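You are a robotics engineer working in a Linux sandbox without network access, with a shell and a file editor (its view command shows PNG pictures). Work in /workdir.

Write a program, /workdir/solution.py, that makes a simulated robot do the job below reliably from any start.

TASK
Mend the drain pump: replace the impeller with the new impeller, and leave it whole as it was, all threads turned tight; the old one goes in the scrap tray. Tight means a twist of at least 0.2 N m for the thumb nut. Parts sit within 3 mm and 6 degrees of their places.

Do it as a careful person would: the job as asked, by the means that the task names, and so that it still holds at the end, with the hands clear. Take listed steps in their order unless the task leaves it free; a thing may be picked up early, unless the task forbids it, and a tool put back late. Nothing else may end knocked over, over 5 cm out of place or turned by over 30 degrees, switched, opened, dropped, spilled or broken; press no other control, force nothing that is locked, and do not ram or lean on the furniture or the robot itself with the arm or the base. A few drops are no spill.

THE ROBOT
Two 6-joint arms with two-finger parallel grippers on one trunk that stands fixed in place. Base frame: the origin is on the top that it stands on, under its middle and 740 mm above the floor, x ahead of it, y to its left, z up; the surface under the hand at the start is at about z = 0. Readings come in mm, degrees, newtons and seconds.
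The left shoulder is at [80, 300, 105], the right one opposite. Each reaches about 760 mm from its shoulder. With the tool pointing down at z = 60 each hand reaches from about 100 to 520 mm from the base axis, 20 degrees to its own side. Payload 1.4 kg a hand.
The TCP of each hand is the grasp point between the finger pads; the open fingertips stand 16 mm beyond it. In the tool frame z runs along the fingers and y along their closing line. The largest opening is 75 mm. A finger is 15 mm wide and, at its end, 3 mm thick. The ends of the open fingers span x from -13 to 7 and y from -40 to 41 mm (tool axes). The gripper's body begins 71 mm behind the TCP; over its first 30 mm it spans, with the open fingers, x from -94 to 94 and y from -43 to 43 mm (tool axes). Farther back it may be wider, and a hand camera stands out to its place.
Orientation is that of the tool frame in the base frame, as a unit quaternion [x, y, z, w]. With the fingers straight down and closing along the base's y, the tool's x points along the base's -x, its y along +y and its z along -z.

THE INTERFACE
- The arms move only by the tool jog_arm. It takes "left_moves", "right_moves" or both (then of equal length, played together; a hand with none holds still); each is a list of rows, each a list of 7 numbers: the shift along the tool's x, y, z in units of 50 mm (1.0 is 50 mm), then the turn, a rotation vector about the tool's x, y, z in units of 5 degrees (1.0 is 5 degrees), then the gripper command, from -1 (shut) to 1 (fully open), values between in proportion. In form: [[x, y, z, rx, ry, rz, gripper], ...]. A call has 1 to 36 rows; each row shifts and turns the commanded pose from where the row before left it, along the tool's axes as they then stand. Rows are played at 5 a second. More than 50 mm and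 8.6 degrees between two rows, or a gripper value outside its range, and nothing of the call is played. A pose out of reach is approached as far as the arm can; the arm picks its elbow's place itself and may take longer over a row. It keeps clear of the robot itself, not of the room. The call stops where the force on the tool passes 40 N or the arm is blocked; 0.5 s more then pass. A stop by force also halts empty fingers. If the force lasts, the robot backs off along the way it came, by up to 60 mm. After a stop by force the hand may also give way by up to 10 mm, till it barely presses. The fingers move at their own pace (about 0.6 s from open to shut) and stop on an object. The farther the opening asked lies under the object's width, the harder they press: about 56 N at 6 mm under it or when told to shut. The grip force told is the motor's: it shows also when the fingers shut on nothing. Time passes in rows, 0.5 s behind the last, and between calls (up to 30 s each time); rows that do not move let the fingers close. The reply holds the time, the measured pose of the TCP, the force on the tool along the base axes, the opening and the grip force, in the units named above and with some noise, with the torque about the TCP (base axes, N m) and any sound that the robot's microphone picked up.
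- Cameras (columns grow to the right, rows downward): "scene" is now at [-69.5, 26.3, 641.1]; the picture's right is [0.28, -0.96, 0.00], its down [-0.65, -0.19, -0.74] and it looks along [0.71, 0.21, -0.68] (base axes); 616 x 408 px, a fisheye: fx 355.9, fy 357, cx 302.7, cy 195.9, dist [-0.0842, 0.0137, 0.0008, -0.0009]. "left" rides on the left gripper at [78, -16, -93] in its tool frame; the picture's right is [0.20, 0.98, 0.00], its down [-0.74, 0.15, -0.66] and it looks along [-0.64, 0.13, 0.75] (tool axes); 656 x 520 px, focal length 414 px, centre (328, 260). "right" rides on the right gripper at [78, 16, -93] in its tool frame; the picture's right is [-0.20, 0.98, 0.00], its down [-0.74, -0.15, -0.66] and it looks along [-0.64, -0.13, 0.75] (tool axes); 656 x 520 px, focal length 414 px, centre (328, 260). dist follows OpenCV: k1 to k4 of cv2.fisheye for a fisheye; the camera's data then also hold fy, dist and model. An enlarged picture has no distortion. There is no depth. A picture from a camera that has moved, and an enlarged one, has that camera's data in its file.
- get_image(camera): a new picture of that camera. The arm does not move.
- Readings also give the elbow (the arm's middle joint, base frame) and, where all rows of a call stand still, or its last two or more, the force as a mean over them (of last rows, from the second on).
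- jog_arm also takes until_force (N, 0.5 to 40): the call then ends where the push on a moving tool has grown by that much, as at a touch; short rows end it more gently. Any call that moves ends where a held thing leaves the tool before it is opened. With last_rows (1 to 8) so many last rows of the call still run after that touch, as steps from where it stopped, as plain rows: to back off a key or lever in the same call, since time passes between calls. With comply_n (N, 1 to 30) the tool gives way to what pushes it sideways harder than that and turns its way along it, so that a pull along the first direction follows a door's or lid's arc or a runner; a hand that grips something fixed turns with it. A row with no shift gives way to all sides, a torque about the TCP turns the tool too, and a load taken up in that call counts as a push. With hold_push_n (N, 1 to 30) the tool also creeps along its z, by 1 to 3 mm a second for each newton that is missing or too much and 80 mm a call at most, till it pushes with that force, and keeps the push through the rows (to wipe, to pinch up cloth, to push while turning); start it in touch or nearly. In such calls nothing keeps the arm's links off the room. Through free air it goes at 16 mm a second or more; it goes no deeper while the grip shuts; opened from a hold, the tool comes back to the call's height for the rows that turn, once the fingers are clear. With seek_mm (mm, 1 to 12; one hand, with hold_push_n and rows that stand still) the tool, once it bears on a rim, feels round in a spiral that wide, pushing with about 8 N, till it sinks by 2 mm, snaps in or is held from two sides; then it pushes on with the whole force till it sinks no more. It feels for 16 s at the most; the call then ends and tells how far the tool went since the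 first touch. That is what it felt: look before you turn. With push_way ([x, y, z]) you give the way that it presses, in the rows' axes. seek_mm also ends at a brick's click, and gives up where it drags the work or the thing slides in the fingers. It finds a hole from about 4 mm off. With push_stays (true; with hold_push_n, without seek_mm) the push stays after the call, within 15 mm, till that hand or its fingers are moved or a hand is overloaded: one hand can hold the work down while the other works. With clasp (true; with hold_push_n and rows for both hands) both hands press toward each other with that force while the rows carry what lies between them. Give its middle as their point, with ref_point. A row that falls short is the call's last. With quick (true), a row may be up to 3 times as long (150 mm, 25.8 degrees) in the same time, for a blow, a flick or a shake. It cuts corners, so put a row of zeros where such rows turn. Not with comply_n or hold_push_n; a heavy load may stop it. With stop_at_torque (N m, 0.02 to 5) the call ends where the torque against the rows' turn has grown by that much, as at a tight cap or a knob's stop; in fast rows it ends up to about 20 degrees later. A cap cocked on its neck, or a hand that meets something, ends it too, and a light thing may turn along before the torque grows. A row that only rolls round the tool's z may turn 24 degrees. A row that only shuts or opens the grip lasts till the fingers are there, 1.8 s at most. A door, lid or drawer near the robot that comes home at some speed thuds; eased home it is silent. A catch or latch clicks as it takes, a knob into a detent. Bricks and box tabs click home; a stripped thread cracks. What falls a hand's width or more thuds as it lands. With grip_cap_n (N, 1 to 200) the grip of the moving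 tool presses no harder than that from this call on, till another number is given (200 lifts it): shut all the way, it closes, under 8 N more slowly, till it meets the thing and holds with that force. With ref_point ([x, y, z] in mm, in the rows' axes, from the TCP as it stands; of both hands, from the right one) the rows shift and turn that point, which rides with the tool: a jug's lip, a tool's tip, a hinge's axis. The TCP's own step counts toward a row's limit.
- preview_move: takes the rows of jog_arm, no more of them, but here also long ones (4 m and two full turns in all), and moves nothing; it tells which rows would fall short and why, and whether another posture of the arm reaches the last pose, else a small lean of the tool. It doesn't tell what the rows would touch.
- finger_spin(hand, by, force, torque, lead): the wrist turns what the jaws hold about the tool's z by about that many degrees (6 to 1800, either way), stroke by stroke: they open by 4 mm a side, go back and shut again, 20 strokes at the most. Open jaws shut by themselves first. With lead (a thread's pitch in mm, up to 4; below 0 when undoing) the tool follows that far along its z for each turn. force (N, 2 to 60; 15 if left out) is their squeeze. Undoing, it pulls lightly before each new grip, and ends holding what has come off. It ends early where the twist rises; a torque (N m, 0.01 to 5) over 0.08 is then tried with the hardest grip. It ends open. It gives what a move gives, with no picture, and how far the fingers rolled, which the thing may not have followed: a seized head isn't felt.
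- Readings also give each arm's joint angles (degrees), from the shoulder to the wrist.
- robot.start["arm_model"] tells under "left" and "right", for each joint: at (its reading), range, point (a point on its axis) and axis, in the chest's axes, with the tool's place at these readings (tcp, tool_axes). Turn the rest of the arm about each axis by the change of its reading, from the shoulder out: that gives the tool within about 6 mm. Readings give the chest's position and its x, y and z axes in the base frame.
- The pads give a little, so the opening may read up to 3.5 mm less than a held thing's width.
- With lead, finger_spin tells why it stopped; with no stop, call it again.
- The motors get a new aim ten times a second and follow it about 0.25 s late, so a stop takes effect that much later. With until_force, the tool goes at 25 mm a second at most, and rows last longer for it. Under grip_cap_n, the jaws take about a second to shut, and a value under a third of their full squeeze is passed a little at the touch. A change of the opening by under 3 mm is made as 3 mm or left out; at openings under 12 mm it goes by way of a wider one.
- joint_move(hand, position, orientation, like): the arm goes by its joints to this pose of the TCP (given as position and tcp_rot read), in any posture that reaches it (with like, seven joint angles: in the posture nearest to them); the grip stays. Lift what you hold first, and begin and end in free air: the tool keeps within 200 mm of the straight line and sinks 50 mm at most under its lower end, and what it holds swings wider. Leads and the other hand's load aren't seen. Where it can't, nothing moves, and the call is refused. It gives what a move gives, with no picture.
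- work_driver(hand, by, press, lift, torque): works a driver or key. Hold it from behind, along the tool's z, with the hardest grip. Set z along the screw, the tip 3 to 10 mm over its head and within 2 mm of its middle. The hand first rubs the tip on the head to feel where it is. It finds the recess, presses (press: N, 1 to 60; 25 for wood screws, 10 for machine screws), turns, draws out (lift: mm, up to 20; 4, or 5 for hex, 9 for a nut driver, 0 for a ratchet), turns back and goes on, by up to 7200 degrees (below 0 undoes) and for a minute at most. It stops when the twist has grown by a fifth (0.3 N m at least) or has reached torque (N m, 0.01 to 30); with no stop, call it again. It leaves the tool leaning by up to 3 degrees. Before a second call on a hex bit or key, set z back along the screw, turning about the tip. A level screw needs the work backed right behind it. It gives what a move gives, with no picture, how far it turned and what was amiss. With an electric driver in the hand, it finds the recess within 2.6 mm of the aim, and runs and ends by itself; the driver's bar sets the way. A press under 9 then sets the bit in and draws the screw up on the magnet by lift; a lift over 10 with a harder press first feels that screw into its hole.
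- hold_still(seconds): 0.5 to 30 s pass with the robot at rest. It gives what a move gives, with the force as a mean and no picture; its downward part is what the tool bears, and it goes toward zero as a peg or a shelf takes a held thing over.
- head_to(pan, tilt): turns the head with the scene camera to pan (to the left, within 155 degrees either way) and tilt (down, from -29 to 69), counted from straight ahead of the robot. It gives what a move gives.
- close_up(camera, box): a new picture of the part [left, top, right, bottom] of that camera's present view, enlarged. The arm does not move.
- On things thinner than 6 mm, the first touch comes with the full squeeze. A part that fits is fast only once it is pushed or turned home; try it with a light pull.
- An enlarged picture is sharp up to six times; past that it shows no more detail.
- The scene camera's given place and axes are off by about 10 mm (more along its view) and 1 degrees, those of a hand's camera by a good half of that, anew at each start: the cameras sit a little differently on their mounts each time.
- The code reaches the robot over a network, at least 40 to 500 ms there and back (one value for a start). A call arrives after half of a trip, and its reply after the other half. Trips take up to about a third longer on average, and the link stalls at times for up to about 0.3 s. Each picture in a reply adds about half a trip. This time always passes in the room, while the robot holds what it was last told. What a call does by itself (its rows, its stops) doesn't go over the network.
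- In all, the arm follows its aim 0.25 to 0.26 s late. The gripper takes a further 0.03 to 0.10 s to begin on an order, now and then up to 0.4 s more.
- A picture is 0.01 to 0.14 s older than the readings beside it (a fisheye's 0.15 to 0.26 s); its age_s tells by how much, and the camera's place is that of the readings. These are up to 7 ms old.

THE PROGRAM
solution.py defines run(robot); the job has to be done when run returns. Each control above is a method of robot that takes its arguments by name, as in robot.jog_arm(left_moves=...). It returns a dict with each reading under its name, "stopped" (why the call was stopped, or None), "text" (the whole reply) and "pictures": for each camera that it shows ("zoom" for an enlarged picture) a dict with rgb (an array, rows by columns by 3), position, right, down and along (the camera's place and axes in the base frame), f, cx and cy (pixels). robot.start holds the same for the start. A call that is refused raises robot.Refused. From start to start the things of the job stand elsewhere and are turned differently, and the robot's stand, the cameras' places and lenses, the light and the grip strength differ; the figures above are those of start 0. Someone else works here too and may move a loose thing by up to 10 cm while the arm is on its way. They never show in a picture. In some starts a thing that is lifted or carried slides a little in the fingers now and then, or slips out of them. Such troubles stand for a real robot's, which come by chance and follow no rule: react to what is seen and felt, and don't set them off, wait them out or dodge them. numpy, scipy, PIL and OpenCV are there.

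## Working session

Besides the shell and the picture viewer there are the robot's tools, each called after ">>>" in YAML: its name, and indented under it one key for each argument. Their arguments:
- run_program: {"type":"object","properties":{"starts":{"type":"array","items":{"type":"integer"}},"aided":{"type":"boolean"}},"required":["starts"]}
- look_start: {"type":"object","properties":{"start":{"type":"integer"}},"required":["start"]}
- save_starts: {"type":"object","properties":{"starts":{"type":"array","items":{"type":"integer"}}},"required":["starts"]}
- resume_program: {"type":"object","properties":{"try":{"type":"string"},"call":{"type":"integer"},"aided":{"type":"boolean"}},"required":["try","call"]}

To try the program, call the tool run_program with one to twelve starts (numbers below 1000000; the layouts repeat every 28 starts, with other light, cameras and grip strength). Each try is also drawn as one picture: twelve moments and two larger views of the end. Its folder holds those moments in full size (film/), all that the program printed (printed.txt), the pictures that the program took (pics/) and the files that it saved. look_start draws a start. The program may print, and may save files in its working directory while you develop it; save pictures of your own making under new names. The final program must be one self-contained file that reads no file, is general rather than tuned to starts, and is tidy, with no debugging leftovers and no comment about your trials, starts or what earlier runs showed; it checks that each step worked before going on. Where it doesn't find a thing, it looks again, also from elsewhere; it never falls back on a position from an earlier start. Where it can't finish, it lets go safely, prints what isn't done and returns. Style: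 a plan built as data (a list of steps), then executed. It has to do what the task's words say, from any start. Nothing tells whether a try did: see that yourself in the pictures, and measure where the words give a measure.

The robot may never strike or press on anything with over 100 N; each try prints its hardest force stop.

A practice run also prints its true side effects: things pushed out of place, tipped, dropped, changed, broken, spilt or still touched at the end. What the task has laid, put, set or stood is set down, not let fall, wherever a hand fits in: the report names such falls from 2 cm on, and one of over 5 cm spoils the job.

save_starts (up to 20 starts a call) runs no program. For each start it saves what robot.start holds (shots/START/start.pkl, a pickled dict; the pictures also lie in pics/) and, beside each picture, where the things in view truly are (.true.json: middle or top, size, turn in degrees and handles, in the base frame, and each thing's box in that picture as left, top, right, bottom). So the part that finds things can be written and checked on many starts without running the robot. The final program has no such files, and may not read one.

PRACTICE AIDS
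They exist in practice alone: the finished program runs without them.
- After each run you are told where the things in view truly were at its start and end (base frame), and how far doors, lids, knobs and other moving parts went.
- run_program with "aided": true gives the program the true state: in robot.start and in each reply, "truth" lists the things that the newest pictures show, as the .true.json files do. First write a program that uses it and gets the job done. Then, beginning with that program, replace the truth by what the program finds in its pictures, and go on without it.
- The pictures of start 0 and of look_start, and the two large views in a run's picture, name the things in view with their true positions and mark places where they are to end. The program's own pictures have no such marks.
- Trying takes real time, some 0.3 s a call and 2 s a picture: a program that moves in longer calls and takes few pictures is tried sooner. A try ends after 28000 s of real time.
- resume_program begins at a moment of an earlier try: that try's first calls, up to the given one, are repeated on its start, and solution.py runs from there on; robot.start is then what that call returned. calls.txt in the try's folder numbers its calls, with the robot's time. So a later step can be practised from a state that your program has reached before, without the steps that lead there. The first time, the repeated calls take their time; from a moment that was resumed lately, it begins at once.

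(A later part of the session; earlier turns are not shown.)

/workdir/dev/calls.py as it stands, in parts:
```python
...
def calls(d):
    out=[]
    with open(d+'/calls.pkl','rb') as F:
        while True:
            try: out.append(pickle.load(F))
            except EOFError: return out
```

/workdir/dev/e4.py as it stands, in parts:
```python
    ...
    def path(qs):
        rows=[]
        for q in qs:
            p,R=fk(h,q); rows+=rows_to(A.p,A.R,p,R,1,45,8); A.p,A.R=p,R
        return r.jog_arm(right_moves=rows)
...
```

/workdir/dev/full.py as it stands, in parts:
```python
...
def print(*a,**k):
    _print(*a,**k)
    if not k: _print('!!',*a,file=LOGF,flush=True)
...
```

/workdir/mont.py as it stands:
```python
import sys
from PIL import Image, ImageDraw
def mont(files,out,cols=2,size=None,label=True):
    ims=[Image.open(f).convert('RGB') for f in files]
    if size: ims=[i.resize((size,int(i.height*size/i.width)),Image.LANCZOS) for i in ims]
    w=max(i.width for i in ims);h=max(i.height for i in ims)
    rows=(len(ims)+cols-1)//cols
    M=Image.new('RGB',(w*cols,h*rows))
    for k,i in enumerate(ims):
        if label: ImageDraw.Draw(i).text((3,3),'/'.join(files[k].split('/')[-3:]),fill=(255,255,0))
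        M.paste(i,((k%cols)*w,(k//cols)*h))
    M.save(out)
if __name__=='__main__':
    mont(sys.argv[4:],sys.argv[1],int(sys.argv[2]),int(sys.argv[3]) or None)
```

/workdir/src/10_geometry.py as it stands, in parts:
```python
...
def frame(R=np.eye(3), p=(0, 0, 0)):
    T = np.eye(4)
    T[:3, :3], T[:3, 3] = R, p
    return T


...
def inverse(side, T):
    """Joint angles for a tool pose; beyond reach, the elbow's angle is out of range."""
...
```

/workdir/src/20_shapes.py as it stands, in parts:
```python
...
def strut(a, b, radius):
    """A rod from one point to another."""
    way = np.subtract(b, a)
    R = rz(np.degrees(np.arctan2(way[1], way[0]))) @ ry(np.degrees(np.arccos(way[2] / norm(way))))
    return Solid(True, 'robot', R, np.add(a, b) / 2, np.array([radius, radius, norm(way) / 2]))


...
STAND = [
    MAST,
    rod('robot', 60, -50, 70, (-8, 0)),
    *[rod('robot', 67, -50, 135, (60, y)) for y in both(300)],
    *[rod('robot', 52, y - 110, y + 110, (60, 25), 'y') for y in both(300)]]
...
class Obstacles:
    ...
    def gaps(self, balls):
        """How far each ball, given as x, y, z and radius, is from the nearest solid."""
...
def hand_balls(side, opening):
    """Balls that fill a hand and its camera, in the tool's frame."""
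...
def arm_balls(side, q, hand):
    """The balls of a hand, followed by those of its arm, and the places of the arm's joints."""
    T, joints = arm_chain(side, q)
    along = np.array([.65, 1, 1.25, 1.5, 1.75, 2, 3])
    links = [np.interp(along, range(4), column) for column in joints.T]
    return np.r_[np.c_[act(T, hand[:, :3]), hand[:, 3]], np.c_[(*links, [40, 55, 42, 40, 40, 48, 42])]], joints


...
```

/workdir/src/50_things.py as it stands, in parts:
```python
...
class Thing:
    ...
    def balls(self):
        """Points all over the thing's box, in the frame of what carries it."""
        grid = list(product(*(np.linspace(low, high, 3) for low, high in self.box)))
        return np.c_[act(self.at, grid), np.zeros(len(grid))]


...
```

```bash
cd /workdir/runs && for r in 031_start13 031_start32 031_start44 031_start11; do echo "######## $r"; grep -n -B7 -A2 -E "^!!" $r/log.txt | grep -v "no hand can get" | cut -c1-260 | head -70; done
```

```text
######## 031_start13
91-   fit 30.2 measure score 0.86 n 127 moved [ 0.14  0.1   0.05 -0.01  0.05  0.  ] sd [0.25 0.47 0.46 0.28 0.29 3.  ] 0.2s
92-  < seat True 0.05 [([200.0, 46.0, 132.0], -90.0), ([200.0, -46.0, 132.0], -90.0)]
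93-#31 t82.0 jog_ar l n1 [194.7, 43.4, 147.4] F [-1.0, 0.6, -1.4] [-0.03, 0.04, -0.02] w 42.0 0.0 
94-#32 t84.5 jog_ar l n9 [206.0, 39.9, 146.1] F [-2.2, 3.4, -4.8] [-0.08, -0.08, 0.05] w 42.0 0.1 {'quick': True}
95-  > check_seat left first thumb nut 
96-#33 get_image {'camera': 'left'}
97-   fit 33.1 sight score 0.18 n 603 moved [-0.56 -3.08  0.59 -0.63 -0.06  0.23] sd [0.45 0.29 0.48 0.16 0.25 0.24] 0.8s
98:!! unscrew first thumb nut: the pump is not seen
99-  > recover
100-  > withdraw left
--
282-#130 t247.1 jog_ar r n1 [193.4, -46.3, 159.9] F [-4.8, -0.2, 6.2] [-0.01, -0.3, -0.03] w 41.6 0.1 
283-#131 t247.9 jog_ar r n1 [194.3, -46.6, 160.9] F [-5.7, -0.2, 7.1] [-0.02, -0.29, -0.03] w 41.6 0.1 
284-#132 t248.8 jog_ar r n1 [195.0, -47.0, 162.0] F [-5.2, -0.8, 7.7] [0.02, -0.32, -0.01] w 41.6 0.1 
285-#133 t251.3 jog_ar r n9 [207.5, -47.3, 158.5] F [4.5, -0.6, 9.1] [-0.15, -0.03, 0.11] w 42.0 0.0 {'quick': True}
286-  > check_seat right second thumb nut 
287-#134 get_image {'camera': 'right'}
288-   fit 134.1 sight score 0.24 n 188 moved [-0.18  1.1   1.1   0.45  0.12  0.4 ] sd [0.59 0.59 1.1  0.29 0.2  0.46] 0.4s
289:!! unscrew second thumb nut: the pump is not seen
290-  > recover
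291-  > withdraw left
--
565-   fit 269.1 measure score 0.73 n 479 moved [-0.56  0.4   0.36  0.52  0.42  0.05] sd [0.26 0.13 0.2  0.29 0.17 0.11] 0.2s
566-   fit 269.2 measure score 0.75 n 481 moved [-0.32  0.43  0.06  0.5  -0.03 -0.03] sd [0.25 0.14 0.2  0.29 0.16 0.11] 6.4s
567-  > choose_spin volute  
568-  < choose_spin [np.float64(43.31347530888568), (array([330., 130.,   0.]), -30)]
569-  > carry volute 
570-#270 t491.7 jog_ar l n4 [265.7, 34.9, 180.1] F [0.5, -0.3, -0.2] [0.04, -0.02, 0.03] w 46.0 0.1  stopped in row 4 (left hand): the held thing left the tool; the commanded pose is now the measured one
571-#271 t492.5 joint_ l n0 [265.7, 34.8, 180.1] F [0.3, 0.3, -0.5] [-0.02, 0.02, 0.01] w 46.0 0.2 {'like': [53.2, 9.5, 0.0, 81.0, 74.5, 84.1, -31.8]}
572:!! set aside volute: the left arm was stopped (stopped in row 4 (left hand): the held thing left the tool; the commanded pose is now the measured one)
573-  > recover
574-  > withdraw left
--
775-   fit 365.2 measure score 0.78 n 121 moved [-0.01 -0.33  0.43  0.01  0.    0.05] sd [0.28 0.57 0.88 0.29 0.29 0.7 ] 0.1s
776-  < seat True 0.0 [([200.0, 0.0, 76.0], -149.0)]
777-   BELIEF [('pump', [197.6, 1.7, 0.0], -88), ('scrap tra', [291.1, -185.0, 0.0], -74), ('leaflet', [420.9, 3.7, 0.0], -98), ('new impel', [197.6, 1.7, 64.0], -28), ('old impel', [291.0, -185.5, 4.0], -163), ('volute', [386.8, 37.1, 0.0], -125), ('lint cham
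778-   offsets [array([ 0.04, -0.16,  0.36,  1.6 ,  1.3 ,  1.  ]), array([ 1.86, -0.81,  0.72, -1.04,  2.31,  2.85])]
779-   TRUTH [('seal ring', [200.0, 0.0, 63.0], -90.0, 0), ('pump volute', [385.0, 25.0, 15.0], -127.0, 0), ('lint chamber', [307.0, 247.0, 17.0], -2.0, 0), ('new impeller', [200.0, 0.0, 76.0], -149.0, 0), ('thumb nut', [211.0, 151.0, 8.0], 24.0, 0), ('thumb n
780-==== STEP 12 fit volute at call 365 t638.1 wall 1100
781-  > choose_grasp volute  
783-  > recover
784-  > withdraw left
785-  > withdraw right
786-  > choose_grasp volute  
788-  > recover
789-  > withdraw left
790-  > withdraw right
791-  > choose_grasp volute  
793-  > recover
794-  > withdraw left
795-  > withdraw right
796-  > choose_grasp volute  
798-  > recover
799-  > withdraw left
800-  > withdraw right
801-  > choose_grasp volute  
803-   BELIEF [('pump', [197.6, 1.7, 0.0], -88), ('scrap tra', [291.1, -185.0, 0.0], -74), ('leaflet', [420.9, 3.7, 0.0], -98), ('new impel', [197.6, 1.7, 64.0], -28), ('old impel', [291.0, -185.5, 4.0], -163), ('volute', [386.8, 37.1, 0.0], -125), ('lint cham
804-   offsets [array([ 0.04, -0.16,  0.36,  1.6 ,  1.3 ,  1.  ]), array([ 1.86, -0.81,  0.72, -1.04,  2.31,  2.85])]
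--
811-   offsets [array([ 0.04, -0.16,  0.36,  1.6 ,  1.3 ,  1.  ]), array([ 1.86, -0.81,  0.72, -1.04,  2.31,  2.85])]
812-   TRUTH [('seal ring', [200.0, 0.0, 63.0], -90.0, 0), ('pump volute', [385.0, 25.0, 15.0], -127.0, 0), ('lint chamber', [307.0, 247.0, 17.0], -2.0, 0), ('new impeller', [200.0, 0.0, 76.0], -149.0, 0), ('thumb nut', [211.0, 151.0, 8.0], 24.0, 0), ('thumb n
813-==== STEP 18 clear hands at call 365 t638.1 wall 1100
814-#366 t643.6 jog_ar r n19 [224.9, -396.1, 149.5] F [4.4, -0.6, 2.2] [0.09, -0.08, 0.1] w 31.9 0.0 
815-   BELIEF [('pump', [197.6, 1.7, 0.0], -88), ('scrap tra', [291.1, -185.0, 0.0], -74), ('leaflet', [420.9, 3.7, 0.0], -98), ('new impel', [197.6, 1.7, 64.0], -28), ('old impel', [291.0, -185.5, 4.0], -163), ('volute', [386.8, 37.1, 0.0], -125), ('lint cham
816-   offsets [array([ 0.04, -0.16,  0.36,  1.6 ,  1.3 ,  1.  ]), array([ 1.95, -0.81,  0.72, -0.98,  2.17,  2.79])]
817-   TRUTH [('seal ring', [200.0, 0.0, 63.0], -90.0, 0), ('pump volute', [385.0, 25.0, 15.0], -127.0, 0), ('lint chamber', [307.0, 247.0, 17.0], -2.0, 0), ('new impeller', [200.0, 0.0, 76.0], -149.0, 0), ('thumb nut', [211.0, 151.0, 8.0], 24.0, 0), ('thumb n
818:!! Not done: fit volute; fit lint chamber; run down first thumb nut; run down second thumb nut; tighten second thumb nut; tighten first thumb nut
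######## 031_start32
595-#305 get_image {'camera': 'right'}
596-   fit 305.1 sight score 0.92 n 149 moved [-3.    7.48  2.22 -0.55  0.33  0.23] sd [0.23 0.38 1.34 0.91 0.81 0.65] 0.7s
597-#306 t490.7 jog_ar r n3 [99.8, -174.2, 53.1] F [-1.3, 0.9, 1.2] [-0.04, 0.06, -0.05] w 32.0 0.0 
598-#307 get_image {'camera': 'right'}
599-   fit 307.1 sight score 0.87 n 140 moved [ 0.58 -0.87 -0.18 -0.29  0.05 -0.07] sd [0.27 0.44 1.12 0.55 0.57 0.6 ] 1.1s
600-#308 t492.5 jog_ar r n3 [100.4, -174.6, 48.2] F [-1.3, 0.8, 1.9] [-0.08, -0.02, -0.05] w 32.0 0.0  right hand out of reach, approached as far as the arm can: row 2 (row 2: the arm would meet the robot's body; short by 5.0 mm and 0.0 degrees)
601-#309 t493.3 joint_ r n0 [99.9, -174.4, 48.4] F [0.4, -0.3, -1.9] [0.06, 0.06, 0.06] w 32.0 0.1 {'like': [94.0, -8.4, 0.0, 135.1, 66.7, 99.3, -30.4]}
602:!! fit new impeller: the right arm was stopped (out of reach)
603-  > recover
604-  > withdraw left
--
609-  > come_down left new impeller 
610-#311 t499.3 jog_ar r n15 [247.1, -272.5, 107.7] F [1.6, 2.3, -0.3] [-0.1, 0.07, -0.04] w 32.0 0.0 
611-#312 t502.1 jog_ar r n11 [224.4, -396.2, 150.9] F [-1.3, 0.7, -3.6] [-0.06, -0.07, 0.05] w 32.0 0.0 
612-#313 t507.0 jog_ar l n15 [268.2, -5.1, 299.2] F [-2.7, 3.4, -5.4] [0.03, -0.03, -0.03] w 32.3 0.1 
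613-#314 t510.1 jog_ar l n12 [102.9, -172.8, 87.5] F [0.8, -0.6, 4.0] [0.17, 0.1, -0.07] w 32.3 0.0 
614-#315 get_image {'camera': 'left'}
615-   fit 315.1 sight score 0.70 n 219 moved [ 7.9  -2.06  7.83  0.92 -0.66 -0.48] sd [0.68 0.46 0.67 0.68 0.68 0.56] 1.5s
616:!! fit new impeller: the new impeller has to be taken another way
617-  > recover
618-  > withdraw left
--
627-#320 get_image {'camera': 'right'}
628-   fit 320.1 sight score 0.91 n 150 moved [-4.    4.28  0.63 -0.85  0.4   0.25] sd [0.24 0.39 1.32 0.89 0.81 0.65] 0.8s
629-#321 t528.8 jog_ar r n3 [100.2, -173.9, 52.8] F [-2.2, 0.3, 3.1] [-0.06, -0.01, -0.04] w 32.0 0.1 
630-#322 get_image {'camera': 'right'}
631-   fit 322.1 sight score 0.86 n 142 moved [ 0.78 -0.4  -0.43 -0.22 -0.06 -0.14] sd [0.25 0.42 1.04 0.61 0.58 0.6 ] 0.8s
632-#323 t530.7 jog_ar r n3 [100.0, -173.6, 46.9] F [-0.4, -2.7, 2.5] [-0.07, -0.03, 0.03] w 32.0 0.1  right hand out of reach, approached as far as the arm can: row 2 (row 2: the arm would meet the robot's body; short by 5.0 mm and 0.0 degrees)
633-#324 t531.5 joint_ r n0 [100.2, -173.6, 47.1] F [-0.5, 0.5, 0.2] [0.01, 0.0, -0.01] w 32.0 0.1 {'like': [93.7, -9.2, 0.0, 135.7, 65.8, 99.0, -30.6]}
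634:!! fit new impeller: the right arm was stopped (out of reach)
635-  > recover
636-  > withdraw left
--
776-#394 t604.5 jog_ar r n8 [254.1, 0.6, 186.2] F [-0.7, -2.8, -3.1] [0.11, -0.05, 0.02] w 32.0 0.1 
777-  > check_seat right new impeller 
778-#395 get_image {'camera': 'right'}
779-   fit 395.1 sight score 0.93 n 486 moved [ 0.08  0.76  0.63  0.13 -0.04  0.27] sd [0.13 0.11 0.41 0.11 0.12 0.12] 0.2s
780-   fit 395.2 measure score 0.69 n 130 moved [ 0.45  0.21  0.99  0.01 -0.01 -0.49] sd [0.28 0.22 1.73 0.29 0.3  1.27] 0.1s
781-   fit 395.3 measure score 0.97 n 134 moved [ 1.06 -0.21  6.6   0.04  0.03 -0.44] sd [0.25 0.17 1.61 0.78 0.79 0.99] 1.0s
782-  < seat True 6.6 [([250.0, 0.0, 76.0], -31.0)]
783:!! fit new impeller: the new impeller sits too high
784-  > recover
785-  > withdraw left
--
1654-   TRUTH [('seal ring', [251.0, 0.0, 62.0], -90.0, 0), ('pump volute', [250.0, -6.0, 80.0], -91.0, 0), ('lint chamber', [250.0, 7.0, 112.0], -91.0, 0), ('new impeller', [250.0, 0.0, 76.0], -30.0, 0), ('thumb nut', [250.0, 46.0, 132.0], -94.0, 0), ('thumb 
1655-==== STEP 18 clear hands at call 832 t1227.5 wall 2119
1656-#833 t1229.9 jog_ar l n8 [331.6, 232.1, 187.8] F [3.9, -2.1, 3.5] [0.08, 0.08, 0.08] w 41.6 0.0 
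1657-#834 t1232.5 jog_ar l n10 [224.2, 395.8, 148.9] F [5.2, 0.2, 3.0] [0.03, 0.04, 0.1] w 41.6 0.1 
1658-   BELIEF [('pump', [245.8, -0.8, 0.0], -91), ('scrap tra', [274.8, -213.4, 0.0], -67), ('leaflet', [454.4, -136.7, 0.0], -84), ('new impel', [245.8, -0.8, 64.0], -31), ('old impel', [275.6, -214.4, 4.0], -166), ('volute', [245.8, -0.8, 65.0], -91), ('lin
1659-   offsets [array([ 0.88,  0.26, -0.88,  1.56,  0.54,  5.49]), array([ 0.14, -0.93,  0.92,  0.31, -1.6 , -1.03])]
1660-   TRUTH [('seal ring', [251.0, 0.0, 62.0], -90.0, 0), ('pump volute', [250.0, -6.0, 80.0], -91.0, 0), ('lint chamber', [250.0, 7.0, 112.0], -91.0, 0), ('new impeller', [250.0, 0.0, 76.0], -30.0, 0), ('thumb nut', [250.0, 46.0, 132.0], -94.0, 0), ('thumb 
1661:!! The pump has its new impeller and is closed tight; the old one is in the scrap tray.
######## 031_start44
812-  > choose_grasp lint chamber  
813-  < choose_grasp ['right', (array([ 8., -0., 26.]), 0)]
814-  > come_down right lint chamber 
815-#394 t594.7 jog_ar r n14 [315.8, -248.8, 277.8] F [1.7, 2.3, 5.2] [-0.09, 0.09, 0.05] w 74.9 0.1 
816-#395 t598.6 jog_ar r n16 [345.7, -391.9, 74.1] F [0.1, 1.5, 2.8] [0.07, 0.1, 0.03] w 74.9 0.1 
817-#396 get_image {'camera': 'right'}
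818-   fit 396.1 sight score 0.12 n 381 moved [-23.74  32.31   3.89   0.49   0.89   1.15] sd [1.88 0.8  1.33 0.75 0.53 0.62] 3.6s
819:!! fit lint chamber: the lint chamber is not where it was
820-  > recover
821-  > withdraw left
--
1467-   TRUTH [('seal ring', [200.0, -150.0, 62.0], -90.0, 0), ('pump volute', [200.0, -157.0, 80.0], -90.0, 0), ('lint chamber', [200.0, -143.0, 112.0], -91.0, 0), ('new impeller', [200.0, -150.0, 76.0], 30.0, 0), ('thumb nut', [200.0, -104.0, 132.0], -135.0,
1468-==== STEP 18 clear hands at call 704 t1062.9 wall 1950
1469-#705 t1064.1 jog_ar r n2 [215.1, -122.2, 189.0] F [0.7, 3.2, 4.2] [-0.04, 0.02, -0.01] w 41.6 0.0 
1470-#706 t1071.5 jog_ar r n34 [223.6, -395.0, 149.2] F [-0.7, 0.4, -1.0] [0.07, 0.0, 0.06] w 41.6 0.1 
1471-   BELIEF [('pump', [194.2, -150.8, 0.0], -91), ('scrap tra', [183.7, -436.3, 0.0], -76), ('leaflet', [338.0, -28.9, 0.0], -99), ('new impel', [194.2, -150.8, 64.0], -91), ('old impel', [180.6, -436.9, 4.0], 105), ('volute', [194.2, -150.8, 65.0], -91), (
1472-   offsets [array([ 1.28, -0.21,  0.09,  0.1 ,  1.75, -1.98]), array([ 1.86, -0.44,  0.09,  0.36,  1.45,  3.21])]
1473-   TRUTH [('seal ring', [200.0, -150.0, 62.0], -90.0, 0), ('pump volute', [200.0, -157.0, 80.0], -90.0, 0), ('lint chamber', [200.0, -143.0, 112.0], -91.0, 0), ('new impeller', [200.0, -150.0, 76.0], 30.0, 0), ('thumb nut', [200.0, -104.0, 132.0], -135.0,
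1474:!! The pump has its new impeller and is closed tight; the old one is in the scrap tray.
######## 031_start11
1634-#849 t1267.8 jog_ar l n2 [249.7, 24.9, 175.5] F [-1.0, 1.2, -3.7] [-0.15, -0.04, -0.07] w 41.4 0.0 
1635-#850 t1269.2 jog_ar l n3 [242.4, 9.2, 172.4] F [-2.6, 6.3, -3.9] [-0.08, 0.03, -0.05] w 41.4 0.0 
1636-  > check_seat left second thumb nut 
1637-#851 get_image {'camera': 'left'}
1638-   fit 851.1 sight score 0.80 n 267 moved [ 1.28 -1.13  0.83  0.23 -0.04 -0.05] sd [0.27 0.38 0.4  0.19 0.12 0.23] 3.1s
1639-   fit 851.2 measure score 0.83 n 115 moved [ 0.02  0.78 -0.35 -0.04  0.03  0.  ] sd [0.37 0.37 0.64 0.29 0.29 3.  ] 0.1s
1640-  < seat True 0.0 [([250.0, 96.0, 132.0], -154.0), ([250.0, 4.0, 133.0], 60.0)]
1641:!! tighten second thumb nut: the second thumb nut has to be taken another way
1642-  > recover
1643-  > withdraw left
--
1740-   TRUTH [('seal ring', [250.0, 50.0, 63.0], -90.0, 0), ('pump volute', [250.0, 44.0, 80.0], -91.0, 0), ('lint chamber', [250.0, 57.0, 112.0], -91.0, 0), ('new impeller', [250.0, 50.0, 76.0], -90.0, 0), ('thumb nut', [250.0, 96.0, 132.0], -154.0, 0), ('th
1741-==== STEP 18 clear hands at call 907 t1340.9 wall 2137
1742-#908 t1343.2 jog_ar l n7 [300.6, 250.7, 196.7] F [2.8, -1.3, 1.8] [0.03, 0.05, 0.1] w 41.6 0.1 
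1743-#909 t1345.9 jog_ar l n10 [222.2, 396.9, 150.4] F [3.4, 0.4, 3.0] [-0.01, 0.09, 0.09] w 41.6 0.0 
1744-   BELIEF [('pump', [257.0, 57.7, 0.0], -89), ('scrap tra', [259.7, -228.0, 0.0], -78), ('leaflet', [322.9, 72.0, 0.0], -88), ('new impel', [257.0, 57.7, 64.0], 151), ('old impel', [260.4, -229.0, 4.0], -178), ('volute', [257.0, 57.7, 65.0], -89), ('lint 
1745-   offsets [array([-0.32,  0.6 , -0.9 ,  0.39,  2.64, -4.9 ]), array([-0.16,  0.94, -1.01, -0.59, -1.09, -0.95])]
1746-   TRUTH [('seal ring', [250.0, 50.0, 63.0], -90.0, 0), ('pump volute', [250.0, 44.0, 80.0], -91.0, 0), ('lint chamber', [250.0, 57.0, 112.0], -91.0, 0), ('new impeller', [250.0, 50.0, 76.0], -90.0, 0), ('thumb nut', [250.0, 96.0, 132.0], -154.0, 0), ('th
1747:!! The pump has its new impeller and is closed tight; the old one is in the scrap tray.
```

```bash
cd /workdir/runs/031_start13 && sed -n '60,112p;255,310p' log.txt | cut -c1-260; cd /workdir; python mont.py /tmp/a.png 3 0 runs/031_start13/fit0030_1.jpg runs/031_start13/fit0033_1.jpg runs/031_start13/fit0126_1.jpg runs/031_start13/fit0128_1.jpg runs/031_start13/fit0134_1.jpg 2>&1 | tail -1; ls runs/031_start13/fit012*
```

```text
   BELIEF [('pump', [197.6, 1.7, 0.0], -88), ('scrap tra', [288.2, -188.1, 0.0], -74), ('leaflet', [420.9, 3.7, 0.0], -98), ('new impel', [179.2, -182.8, 0.0], -144), ('old impel', [197.6, 1.7, 64.0], -88), ('volute', [197.6, 1.7, 65.0], -88), ('lint cham', [1
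   offsets [array([-0.13, -0.04, -0.81,  2.47,  0.87,  0.55]), array([-0.57, -0.37, -0.69,  0.44,  1.43,  0.09])]
   TRUTH [('seal ring', [200.0, 0.0, 62.0], -90.0, 0), ('pump volute', [200.0, -6.0, 80.0], -90.0, 0), ('lint chamber', [200.0, 7.0, 112.0], -90.0, 0), ('new impeller', [186.0, -187.0, 12.0], 94.0, 0), ('thumb nut', [200.0, 46.0, 132.0], -90.0, 0), ('thumb nut
==== STEP 2 find scrap tray at call 22 t56.2 wall 122
   BELIEF [('pump', [197.6, 1.7, 0.0], -88), ('scrap tra', [288.2, -188.1, 0.0], -74), ('leaflet', [420.9, 3.7, 0.0], -98), ('new impel', [179.2, -182.8, 0.0], -144), ('old impel', [197.6, 1.7, 64.0], -88), ('volute', [197.6, 1.7, 65.0], -88), ('lint cham', [1
   offsets [array([-0.13, -0.04, -0.81,  2.47,  0.87,  0.55]), array([-0.57, -0.37, -0.69,  0.44,  1.43,  0.09])]
   TRUTH [('seal ring', [200.0, 0.0, 62.0], -90.0, 0), ('pump volute', [200.0, -6.0, 80.0], -90.0, 0), ('lint chamber', [200.0, 7.0, 112.0], -90.0, 0), ('new impeller', [186.0, -187.0, 12.0], 94.0, 0), ('thumb nut', [200.0, 46.0, 132.0], -90.0, 0), ('thumb nut
==== STEP 3 find new impeller at call 22 t56.2 wall 122
   BELIEF [('pump', [197.6, 1.7, 0.0], -88), ('scrap tra', [288.2, -188.1, 0.0], -74), ('leaflet', [420.9, 3.7, 0.0], -98), ('new impel', [179.2, -182.8, 0.0], -144), ('old impel', [197.6, 1.7, 64.0], -88), ('volute', [197.6, 1.7, 65.0], -88), ('lint cham', [1
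   offsets [array([-0.13, -0.04, -0.81,  2.47,  0.87,  0.55]), array([-0.57, -0.37, -0.69,  0.44,  1.43,  0.09])]
   TRUTH [('seal ring', [200.0, 0.0, 62.0], -90.0, 0), ('pump volute', [200.0, -6.0, 80.0], -90.0, 0), ('lint chamber', [200.0, 7.0, 112.0], -90.0, 0), ('new impeller', [186.0, -187.0, 12.0], 94.0, 0), ('thumb nut', [200.0, 46.0, 132.0], -90.0, 0), ('thumb nut
==== STEP 4 unscrew first thumb nut at call 22 t56.2 wall 122
  > choose_strokes first thumb nut
  < choose_strokes ['left', 10, np.float64(-78.22693445850886), np.float64(131.77306554149115)]
  > come_down left first thumb nut 
#23 t65.7 jog_ar r n26 [223.6, -394.7, 149.0] F [-0.6, 1.6, -1.8] [0.06, 0.01, 0.06] w 75.0 0.0 
#24 t68.5 jog_ar l n10 [304.8, 214.9, 202.1] F [-2.9, 2.5, -3.8] [-0.07, -0.02, -0.13] w 42.0 0.0 
#25 t70.4 jog_ar l n6 [238.4, 84.2, 180.7] F [-1.5, 4.0, -4.3] [-0.14, 0.0, -0.05] w 42.0 0.0 
  > gauge left 
#26 get_image {'camera': 'left'}
   fit 26.1 sight score 0.80 n 316 moved [ 0.86  2.22  2.51 -0.08 -0.3  -0.58] sd [0.35 0.23 0.33 0.09 0.13 0.15] 4.2s
#27 t75.0 jog_ar l n3 [193.6, 41.3, 171.3] F [-1.9, 5.0, -6.0] [-0.14, -0.02, -0.08] w 42.0 0.1 
  > check_seat left first thumb nut 
#28 get_image {'camera': 'left'}
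   fit 28.1 sight score 0.76 n 457 moved [-0.99 -0.33  1.11  0.14 -0.07 -0.06] sd [0.21 0.22 0.28 0.11 0.09 0.12] 4.3s
   fit 28.2 measure score 0.89 n 116 moved [ 0.13 -0.01 -0.18 -0.02  0.02 -0.  ] sd [0.26 0.49 0.61 0.29 0.29 3.  ] 0.1s
  < seat True 0.0 [([200.0, 46.0, 132.0], -90.0), ([200.0, -46.0, 132.0], -90.0)]
#29 t80.1 jog_ar l n3 [193.8, 42.7, 147.7] F [0.5, -3.6, 2.5] [0.1, 0.04, 0.06] w 42.0 0.1 
  > check_seat left first thumb nut 
#30 get_image {'camera': 'left'}
   fit 30.1 sight score 0.72 n 486 moved [ 0.52  0.67 -0.08  0.05 -0.1   0.11] sd [0.2  0.2  0.21 0.09 0.08 0.12] 1.1s
   fit 30.2 measure score 0.86 n 127 moved [ 0.14  0.1   0.05 -0.01  0.05  0.  ] sd [0.25 0.47 0.46 0.28 0.29 3.  ] 0.2s
  < seat True 0.05 [([200.0, 46.0, 132.0], -90.0), ([200.0, -46.0, 132.0], -90.0)]
#31 t82.0 jog_ar l n1 [194.7, 43.4, 147.4] F [-1.0, 0.6, -1.4] [-0.03, 0.04, -0.02] w 42.0 0.0 
#32 t84.5 jog_ar l n9 [206.0, 39.9, 146.1] F [-2.2, 3.4, -4.8] [-0.08, -0.08, 0.05] w 42.0 0.1 {'quick': True}
  > check_seat left first thumb nut 
#33 get_image {'camera': 'left'}
   fit 33.1 sight score 0.18 n 603 moved [-0.56 -3.08  0.59 -0.63 -0.06  0.23] sd [0.45 0.29 0.48 0.16 0.25 0.24] 0.8s
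!! unscrew first thumb nut: the pump is not seen
  > recover
  > withdraw left
#34 t86.8 jog_ar l n3 [207.6, 39.2, 170.2] F [-2.8, 4.7, -5.0] [-0.13, -0.07, 0.04] w 42.0 0.1 
  > withdraw right
  > choose_strokes first thumb nut
  < choose_strokes ['left', 10, np.float64(-78.22693445850886), np.float64(131.77306554149115)]
  > come_down left first thumb nut 
#35 t91.6 jog_ar l n19 [194.1, 49.6, 206.8] F [0.8, 0.7, -1.9] [0.02, 0.07, -0.12] w 42.0 0.1 
#36 t92.7 jog_ar l n2 [197.4, 44.9, 170.7] F [0.5, -1.8, 4.0] [0.13, 0.08, -0.07] w 42.0 0.0 
  > check_seat left first thumb nut 
#37 get_image {'camera': 'left'}
   fit 37.1 sight score 0.79 n 328 moved [-0.63 -1.91  0.06 -0.26  0.04  0.  ] sd [0.3  0.22 0.39 0.11 0.12 0.19] 4.6s
   fit 37.2 measure score 0.91 n 112 moved [ 0.19 -0.27  0.17 -0.01  0.01 -0.  ] sd [0.44 0.35 0.63 0.29 0.29 3.  ] 0.1s
  < seat True 0.22 [([200.0, 46.0, 132.0], -90.0), ([200.0, -46.0, 132.0], -90.0)]
#119 t227.1 jog_ar l n1 [203.6, 143.6, 20.7] F [-0.6, 1.3, -0.9] [-0.01, -0.02, -0.01] w 24.3 52.8 
#120 t228.2 jog_ar l n1 [203.8, 143.7, 20.7] F [0.7, -0.7, -0.2] [0.0, -0.01, -0.01] w 42.4 0.1 
#121 t229.8 jog_ar l n5 [204.8, 143.2, 77.0] F [0.0, 1.2, -2.6] [-0.08, -0.1, -0.07] w 42.4 0.1 
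#122 get_image {'camera': 'left'}
   fit 122.1 sight score 0.92 n 99 moved [ 1.01  0.28 -1.71 -0.01 -0.03 -0.06] sd [0.76 0.6  1.27 0.81 0.82 1.98] 0.4s
   BELIEF [('pump', [197.6, 1.7, 0.0], -88), ('scrap tra', [288.2, -188.1, 0.0], -74), ('leaflet', [420.9, 3.7, 0.0], -98), ('new impel', [179.2, -182.8, 0.0], -144), ('old impel', [197.6, 1.7, 64.0], -88), ('volute', [197.6, 1.7, 65.0], -88), ('lint cham', [1
   offsets [array([-0.21, -0.56,  0.05,  1.23,  0.92,  1.48]), array([-0.31, -0.37, -0.69,  0.5 ,  1.29,  0.03])]
   TRUTH [('seal ring', [200.0, 0.0, 63.0], -90.0, 0), ('pump volute', [200.0, -6.0, 80.0], -90.0, 0), ('lint chamber', [200.0, 7.0, 112.0], -90.0, 0), ('new impeller', [186.0, -187.0, 12.0], 94.0, 0), ('thumb nut', [211.0, 151.0, 8.0], 24.0, 0), ('thumb nut',
==== STEP 6 unscrew second thumb nut at call 122 t229.8 wall 391
  > choose_strokes second thumb nut
  < choose_strokes ['right', 5, np.float64(44.86944455708269), np.float64(254.8694445570827)]
  > come_down right second thumb nut 
#123 t234.3 jog_ar l n15 [223.6, 394.5, 152.5] F [-1.3, -3.9, -4.3] [0.1, 0.02, 0.06] w 42.4 0.1 
#124 t238.9 jog_ar r n18 [195.5, -55.9, 187.8] F [-0.6, -3.1, -4.3] [0.09, -0.08, 0.07] w 42.0 0.0 
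#125 t239.8 jog_ar r n1 [187.4, -42.8, 167.5] F [1.3, -1.9, 0.5] [-0.05, 0.11, 0.08] w 42.0 0.1 
  > check_seat right second thumb nut 
#126 get_image {'camera': 'right'}
   fit 126.1 sight score 0.82 n 366 moved [ 7.73  7.3   2.47 -0.88 -0.02  0.5 ] sd [0.26 0.24 0.32 0.16 0.12 0.17] 2.7s
   fit 126.2 measure score 0.89 n 120 moved [-0.07 -0.03 -0.09 -0.02  0.01  0.  ] sd [0.3  0.38 0.57 0.29 0.29 3.  ] 0.1s
  < seat True 0.0 [([200.0, -46.0, 132.0], -90.0)]
#127 t244.4 jog_ar r n4 [191.7, -46.4, 158.2] F [-0.8, 7.9, 11.8] [-0.2, -0.15, -0.06] w 41.6 0.0 
  > check_seat right second thumb nut 
#128 get_image {'camera': 'right'}
   fit 128.1 sight score 0.81 n 372 moved [ 0.38  0.84 -0.5  -0.03 -0.15  0.01] sd [0.24 0.2  0.29 0.12 0.11 0.14] 0.5s
   fit 128.2 measure score 0.78 n 114 moved [-0.25 -0.2   0.1  -0.02 -0.02 -0.  ] sd [0.35 0.38 0.56 0.29 0.29 3.  ] 0.1s
  < seat True 0.1 [([200.0, -46.0, 132.0], -90.0)]
#129 t246.2 jog_ar r n1 [192.5, -46.5, 159.1] F [-5.7, -1.8, 4.2] [0.01, -0.23, -0.04] w 41.6 0.1 
#130 t247.1 jog_ar r n1 [193.4, -46.3, 159.9] F [-4.8, -0.2, 6.2] [-0.01, -0.3, -0.03] w 41.6 0.1 
#131 t247.9 jog_ar r n1 [194.3, -46.6, 160.9] F [-5.7, -0.2, 7.1] [-0.02, -0.29, -0.03] w 41.6 0.1 
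#132 t248.8 jog_ar r n1 [195.0, -47.0, 162.0] F [-5.2, -0.8, 7.7] [0.02, -0.32, -0.01] w 41.6 0.1 
#133 t251.3 jog_ar r n9 [207.5, -47.3, 158.5] F [4.5, -0.6, 9.1] [-0.15, -0.03, 0.11] w 42.0 0.0 {'quick': True}
  > check_seat right second thumb nut 
#134 get_image {'camera': 'right'}
   fit 134.1 sight score 0.24 n 188 moved [-0.18  1.1   1.1   0.45  0.12  0.4 ] sd [0.59 0.59 1.1  0.29 0.2  0.46] 0.4s
!! unscrew second thumb nut: the pump is not seen
  > recover
  > withdraw left
  > withdraw right
#135 t253.1 jog_ar r n2 [207.8, -49.0, 169.2] F [-3.8, -6.0, -5.9] [0.11, -0.08, 0.03] w 42.0 0.1 
  > choose_strokes second thumb nut
  < choose_strokes ['right', 5, np.float64(59.86944455708269), np.float64(239.8694445570827)]
  > come_down right second thumb nut 
#136 t255.9 jog_ar r n9 [185.4, -43.1, 194.2] F [-0.6, -1.6, -5.6] [-0.02, -0.06, -0.11] w 42.0 0.0 
#137 t258.9 jog_ar r n12 [202.8, -55.2, 169.5] F [-2.0, -3.4, -3.5] [0.02, -0.02, -0.07] w 42.0 0.0 
  > check_seat right second thumb nut 
#138 get_image {'camera': 'right'}
   fit 138.1 sight score 0.83 n 407 moved [ 0.17 -1.93  1.05 -0.26  0.06 -0.27] sd [0.28 0.12 0.33 0.1  0.14 0.13] 2.9s
   fit 138.2 measure score 0.86 n 116 moved [-0.5  -0.14 -0.55 -0.01 -0.01  0.  ] sd [0.38 0.32 0.61 0.3  0.29 3.  ] 0.1s
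  < seat True 0.0 [([200.0, -46.0, 132.0], -134.0)]
#139 t263.5 jog_ar r n3 [202.1, -53.5, 145.2] F [3.8, 4.1, 3.1] [-0.08, 0.0, 0.08] w 42.0 0.1 
  > check_seat right second thumb nut 
#140 get_image {'camera': 'right'}
   fit 140.1 sight score 0.77 n 427 moved [-0.81 -0.56  0.38  0.03  0.14  0.02] sd [0.23 0.1  0.29 0.08 0.11 0.11] 0.5s
   fit 140.2 measure score 0.81 n 141 moved [-0.44 -0.23 -0.44 -0.03 -0.01  0.  ] sd [0.32 0.28 0.43 0.29 0.29 3.  ] 0.1s
  < seat True 0.0 [([200.0, -46.0, 132.0], -134.0)]
#141 t265.3 jog_ar r n1 [201.5, -53.5, 146.1] F [1.4, -0.2, -1.2] [0.0, -0.02, 0.05] w 42.0 0.2 
runs/031_start13/fit0122_1.jpg
runs/031_start13/fit0126_1.jpg
runs/031_start13/fit0126_2.jpg
runs/031_start13/fit0128_1.jpg
runs/031_start13/fit0128_2.jpg
```

View /tmp/a.png

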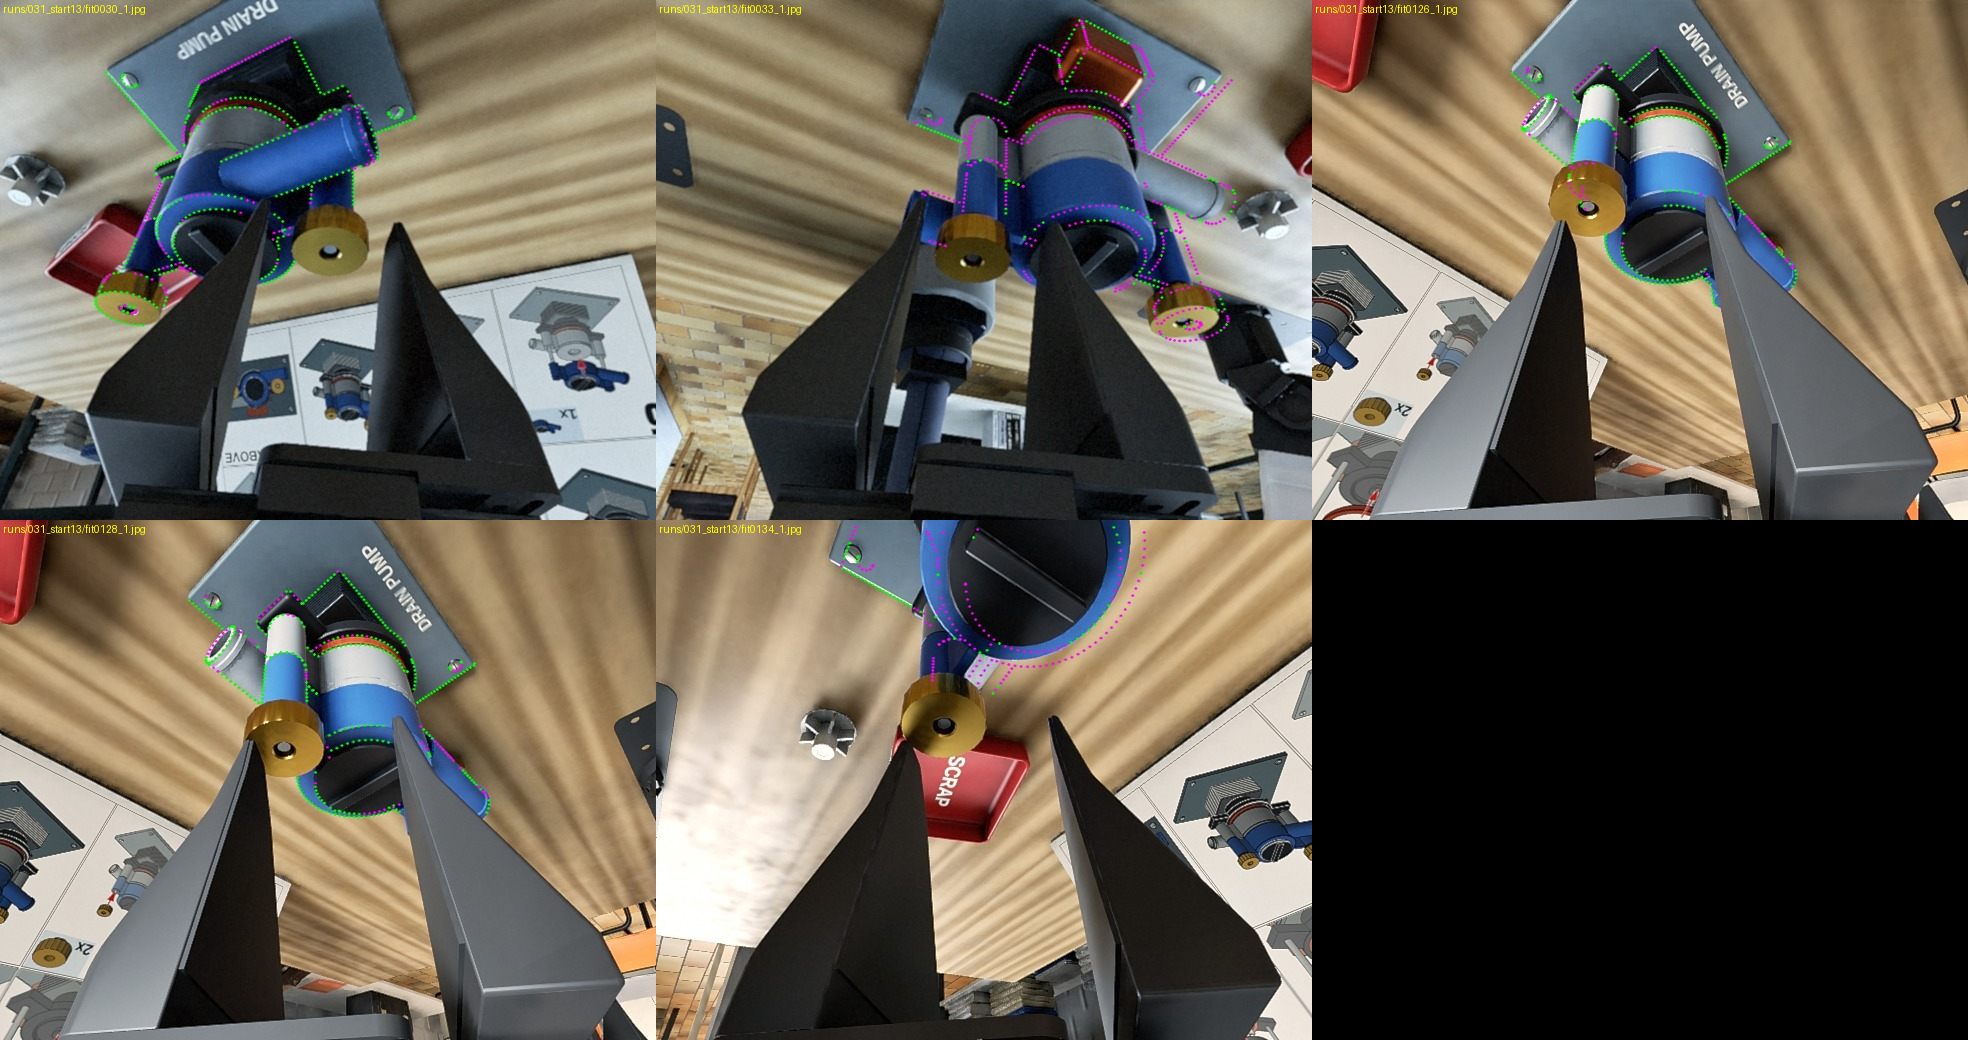

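```bash
cd /workdir && cat dev/calls.py dev/fitguard.py | head -80; grep -h "out of reach" runs/03*/log.txt | sed 's/.*out of reach, approached as far as the arm can://' | sed 's/[0-9.]\+/N/g' | sort | uniq -c
```

```text
import pickle
def calls(d):
    out=[]
    with open(d+'/calls.pkl','rb') as F:
        while True:
            try: out.append(pickle.load(F))
            except EOFError: return out
import sys,re; sys.path.insert(0,'/workdir/dev'); from lib import *
from scipy.optimize import least_squares
S,ql=pickle.load(open('dev/guard.pkl','rb'))
def seg(p,a,b):
    ab=b-a; t=np.clip(((p-a)*ab).sum(-1)/np.maximum((ab*ab).sum(-1),1e-9),0,1); return norm(p-a-t[...,None]*ab,-1)
D=[(k,T,arm_chain('right',inverse('right',T))[1],g) for k,g,T in S if k!='arm']
TT=np.array([d[1] for d in D]); J=np.array([d[2] for d in D]); root=arm_root('right'); K=np.array([d[0] for d in D])
def hand(h,w=75):
    P=[]
    for s in (1,-1):
        for z,t in ((17,3),(0,6),(-20,12),(-40,20),(-58,25)):
            for x in (5,-7+(z-17)*.9): P.append((x,s*(w/2+t),z,0))
        for x in (5,-50,-100): P.append((x,s*(w/2+25),-66,0))
    P+=[(-44,0,-100,h[0]),(-44,0,-150,h[1]),(20,0,-92,22),(h[2],h[3],h[4],h[5])]
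    return np.array(P,float)
def cyl(p,r,h): 
    d=np.stack([np.hypot(p[...,0],p[...,1])-r,p[...,2]-h],-1); return norm(np.maximum(d,0),-1)+np.minimum(d.max(-1),0)
def parts(x):
    o=x[6:]; H=hand(x)
    P=np.einsum('nij,kj->nki',TT[:,:3,:3],H[...,:3])+TT[:,None,:3,3]; p=P-root*[1,1,0]
    u=J[:,1]-J[:,0]; u/=norm(u,1)[:,None]
    ds=[seg(p,np.array([0,-o[0],o[1]]),np.array([0,o[0],o[1]]))-o[2],seg(p,np.array([0,0,0]),np.array([0,0,o[3]]))-o[4],seg(P,(J[:,0]+u*o[5])[:,None],J[:,None,1])-o[6],
        seg(P,np.array([o[7],0,0]),np.array([o[8],0,600]))-o[9],norm(P-[o[10],0,o[11]],-1)-o[12]]
    return np.stack(ds,-1)-H[...,3,None]
rng=np.random.default_rng(int(sys.argv[1]));best=None
for it in range(12):
    x1=np.r_[48,40,84,16,-105,26, 70,10,60,80,70,0,55, 15,-160,40,0,10,70]; x0=x1+rng.normal(0,8,len(x1))
    f=least_squares(lambda x: np.r_[parts(x).min((1,2)),.05*(x-x1)],x0,loss='soft_l1',f_scale=1.5,max_nfev=60)
    if best is None or f.cost<best.cost: best=f
x=best.x; p=parts(x); r=p.min((1,2)); print(best.cost,[np.percentile(r[K==k],[0,2,10,50,90,98,100]) for k in('root','mast')],x); print(np.bincount(p.min(1).argmin(1)),np.bincount(p.min(2).argmin(1)))
      5  row N (row N: joint N, N at its end (N is at the shoulder); short by N mm and N degrees)
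      4  row N (row N: the arm would meet the robot's body; short by N mm and N degrees)
      4 !! fit new impeller: the right arm was stopped (out of reach)
      5 !! run down first thumb nut: the left arm was stopped (out of reach)
```

```bash
cd /workdir && cat > dev/t_guard.py <<'E'
import sys; sys.path.insert(0,'/workdir/dev'); from replay import *
for d in sys.argv[1:]:
    for n,name,k,e in calls(d):
        if 'out of reach' in e.get('text','') and 'body' in e['text']:
            side='left' if 'left_moves' in k else 'right'
            q=inverse(side,frame(Rotation.from_quat(e[side+'_tcp_rot']).as_matrix(),e[side+'_position']))
            hand=hand_balls(side,round(e[side+'_width'])); balls,j=arm_balls(side,q,hand)
            g=[Obstacles([s]).gaps(balls) for s in STAND]; own=Obstacles([strut(*j[:2],47)]).gaps(balls[:len(hand)])
            print(d,n,side,e[side+'_position'],q.round(0),'gaps',[(round(x.min()),int(x.argmin())) for x in g],'own',round(own.min()),own.argmin(),len(hand),e['text'].split('body')[1][:22])
print(hand_balls('right',32))
E
python dev/t_guard.py runs/030_* runs/031_*
```

```text
runs/030_start9 331 right [-23.1, -122.8, 89.9] [116. -12. 122.  77. 105. 105.] gaps [(42, 83), (42, 27), (89, 66), (299, 11), (60, 22), (272, 11)] own 95 68 78 ; short by 7.0 mm and 
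runs/031_start15 319 right [157.6, -266.9, 58.7] [-17. -22. 142.  72.  79.  42.] gaps [(204, 79), (207, 9), (3, 20), (430, 9), (27, 24), (397, 9)] own 7 20 78 ; short by 8.0 mm and 
runs/031_start32 308 right [100.4, -174.6, 48.2] [ 94.  -8. 135.  67.  99. -30.] gaps [(49, 10), (30, 10), (19, 9), (289, 10), (-3, 25), (246, 10)] own 10 9 78 ; short by 5.0 mm and 
runs/031_start32 323 right [100.0, -173.6, 46.9] [ 94.  -9. 136.  66.  99. -31.] gaps [(49, 10), (30, 10), (17, 9), (289, 10), (-2, 25), (246, 10)] own 10 9 78 ; short by 5.0 mm and 
[[ -74.    -22.    -92.     22.  ]
 [ -74.     22.    -92.     22.  ]
 [ -44.    -22.    -92.     22.  ]
 [ -44.     22.    -92.     22.  ]
 [ -14.    -22.    -92.     22.  ]
 [ -14.     22.    -92.     22.  ]
 [ -44.      0.   -130.     45.  ]
 [  20.      0.    -92.     22.  ]
 [  52.     10.    -95.     22.  ]
 [  87.     18.   -104.     24.  ]
 [-100.    -35.    -63.      6.  ]
 [-100.     35.    -63.      6.  ]
 [ -80.    -35.    -63.      6.  ]
 [ -80.     35.    -63.      6.  ]
 [ -60.    -35.    -63.      6.  ]
 [ -60.     35.    -63.      6.  ]
 [ -40.    -35.    -63.      6.  ]
 [ -40.     35.    -63.      6.  ]
 [ -20.    -35.    -63.      6.  ]
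 [ -20.     35.    -63.      6.  ]
 [   0.    -35.    -63.      6.  ]
 [   0.     35.    -63.      6.  ]
 [  -6.4   -17.5    16.      1.5 ]
 [  -6.4    17.5    16.      1.5 ]
 [   3.9   -17.5    16.      1.5 ]
 [   3.9    17.5    16.      1.5 ]
 [ -12.6   -18.5     8.      2.5 ]
 [ -12.6    18.5     8.      2.5 ]
 [  -4.85  -18.5     8.      2.5 ]
 [  -4.85   18.5     8.      2.5 ]
 [   2.9   -18.5     8.      2.5 ]
 [   2.9    18.5     8.      2.5 ]
 [ -19.3   -19.      0.      3.  ]
 [ -19.3    19.      0.      3.  ]
 [  -8.45  -19.      0.      3.  ]
 [  -8.45   19.      0.      3.  ]
 [   2.4   -19.      0.      3.  ]
 [   2.4    19.      0.      3.  ]
 [ -27.3   -20.    -10.      4.  ]
 [ -27.3    20.    -10.      4.  ]
 [ -17.73  -20.    -10.      4.  ]
 [ -17.73   20.    -10.      4.  ]
 [  -8.17  -20.    -10.      4.  ]
 [  -8.17   20.    -10.      4.  ]
 [   1.4   -20.    -10.      4.  ]
 [   1.4    20.    -10.      4.  ]
 [ -36.1   -22.    -22.      6.  ]
 [ -36.1    22.    -22.      6.  ]
 [ -27.23  -22.    -22.      6.  ]
 [ -27.23   22.    -22.      6.  ]
 [ -18.35  -22.    -22.      6.  ]
 [ -18.35   22.    -22.      6.  ]
 [  -9.48  -22.    -22.      6.  ]
 [  -9.48   22.    -22.      6.  ]
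 [  -0.6   -22.    -22.      6.  ]
 [  -0.6    22.    -22.      6.  ]
 [ -45.7   -25.    -36.      9.  ]
 [ -45.7    25.    -36.      9.  ]
 [ -35.18  -25.    -36.      9.  ]
 [ -35.18   25.    -36.      9.  ]
 [ -24.65  -25.    -36.      9.  ]
 [ -24.65   25.    -36.      9.  ]
 [ -14.12  -25.    -36.      9.  ]
 [ -14.12   25.    -36.      9.  ]
 [  -3.6   -25.    -36.      9.  ]
 [  -3.6    25.    -36.      9.  ]
 [ -57.1   -28.    -52.     12.  ]
 [ -57.1    28.    -52.     12.  ]
 [ -47.    -28.    -52.     12.  ]
 [ -47.     28.    -52.     12.  ]
 [ -36.9   -28.    -52.     12.  ]
 [ -36.9    28.    -52.     12.  ]
 [ -26.8   -28.    -52.     12.  ]
 [ -26.8    28.    -52.     12.  ]
 [ -16.7   -28.    -52.     12.  ]
 [ -16.7    28.    -52.     12.  ]
 [  -6.6   -28.    -52.     12.  ]
 [  -6.6    28.    -52.     12.  ]]
```

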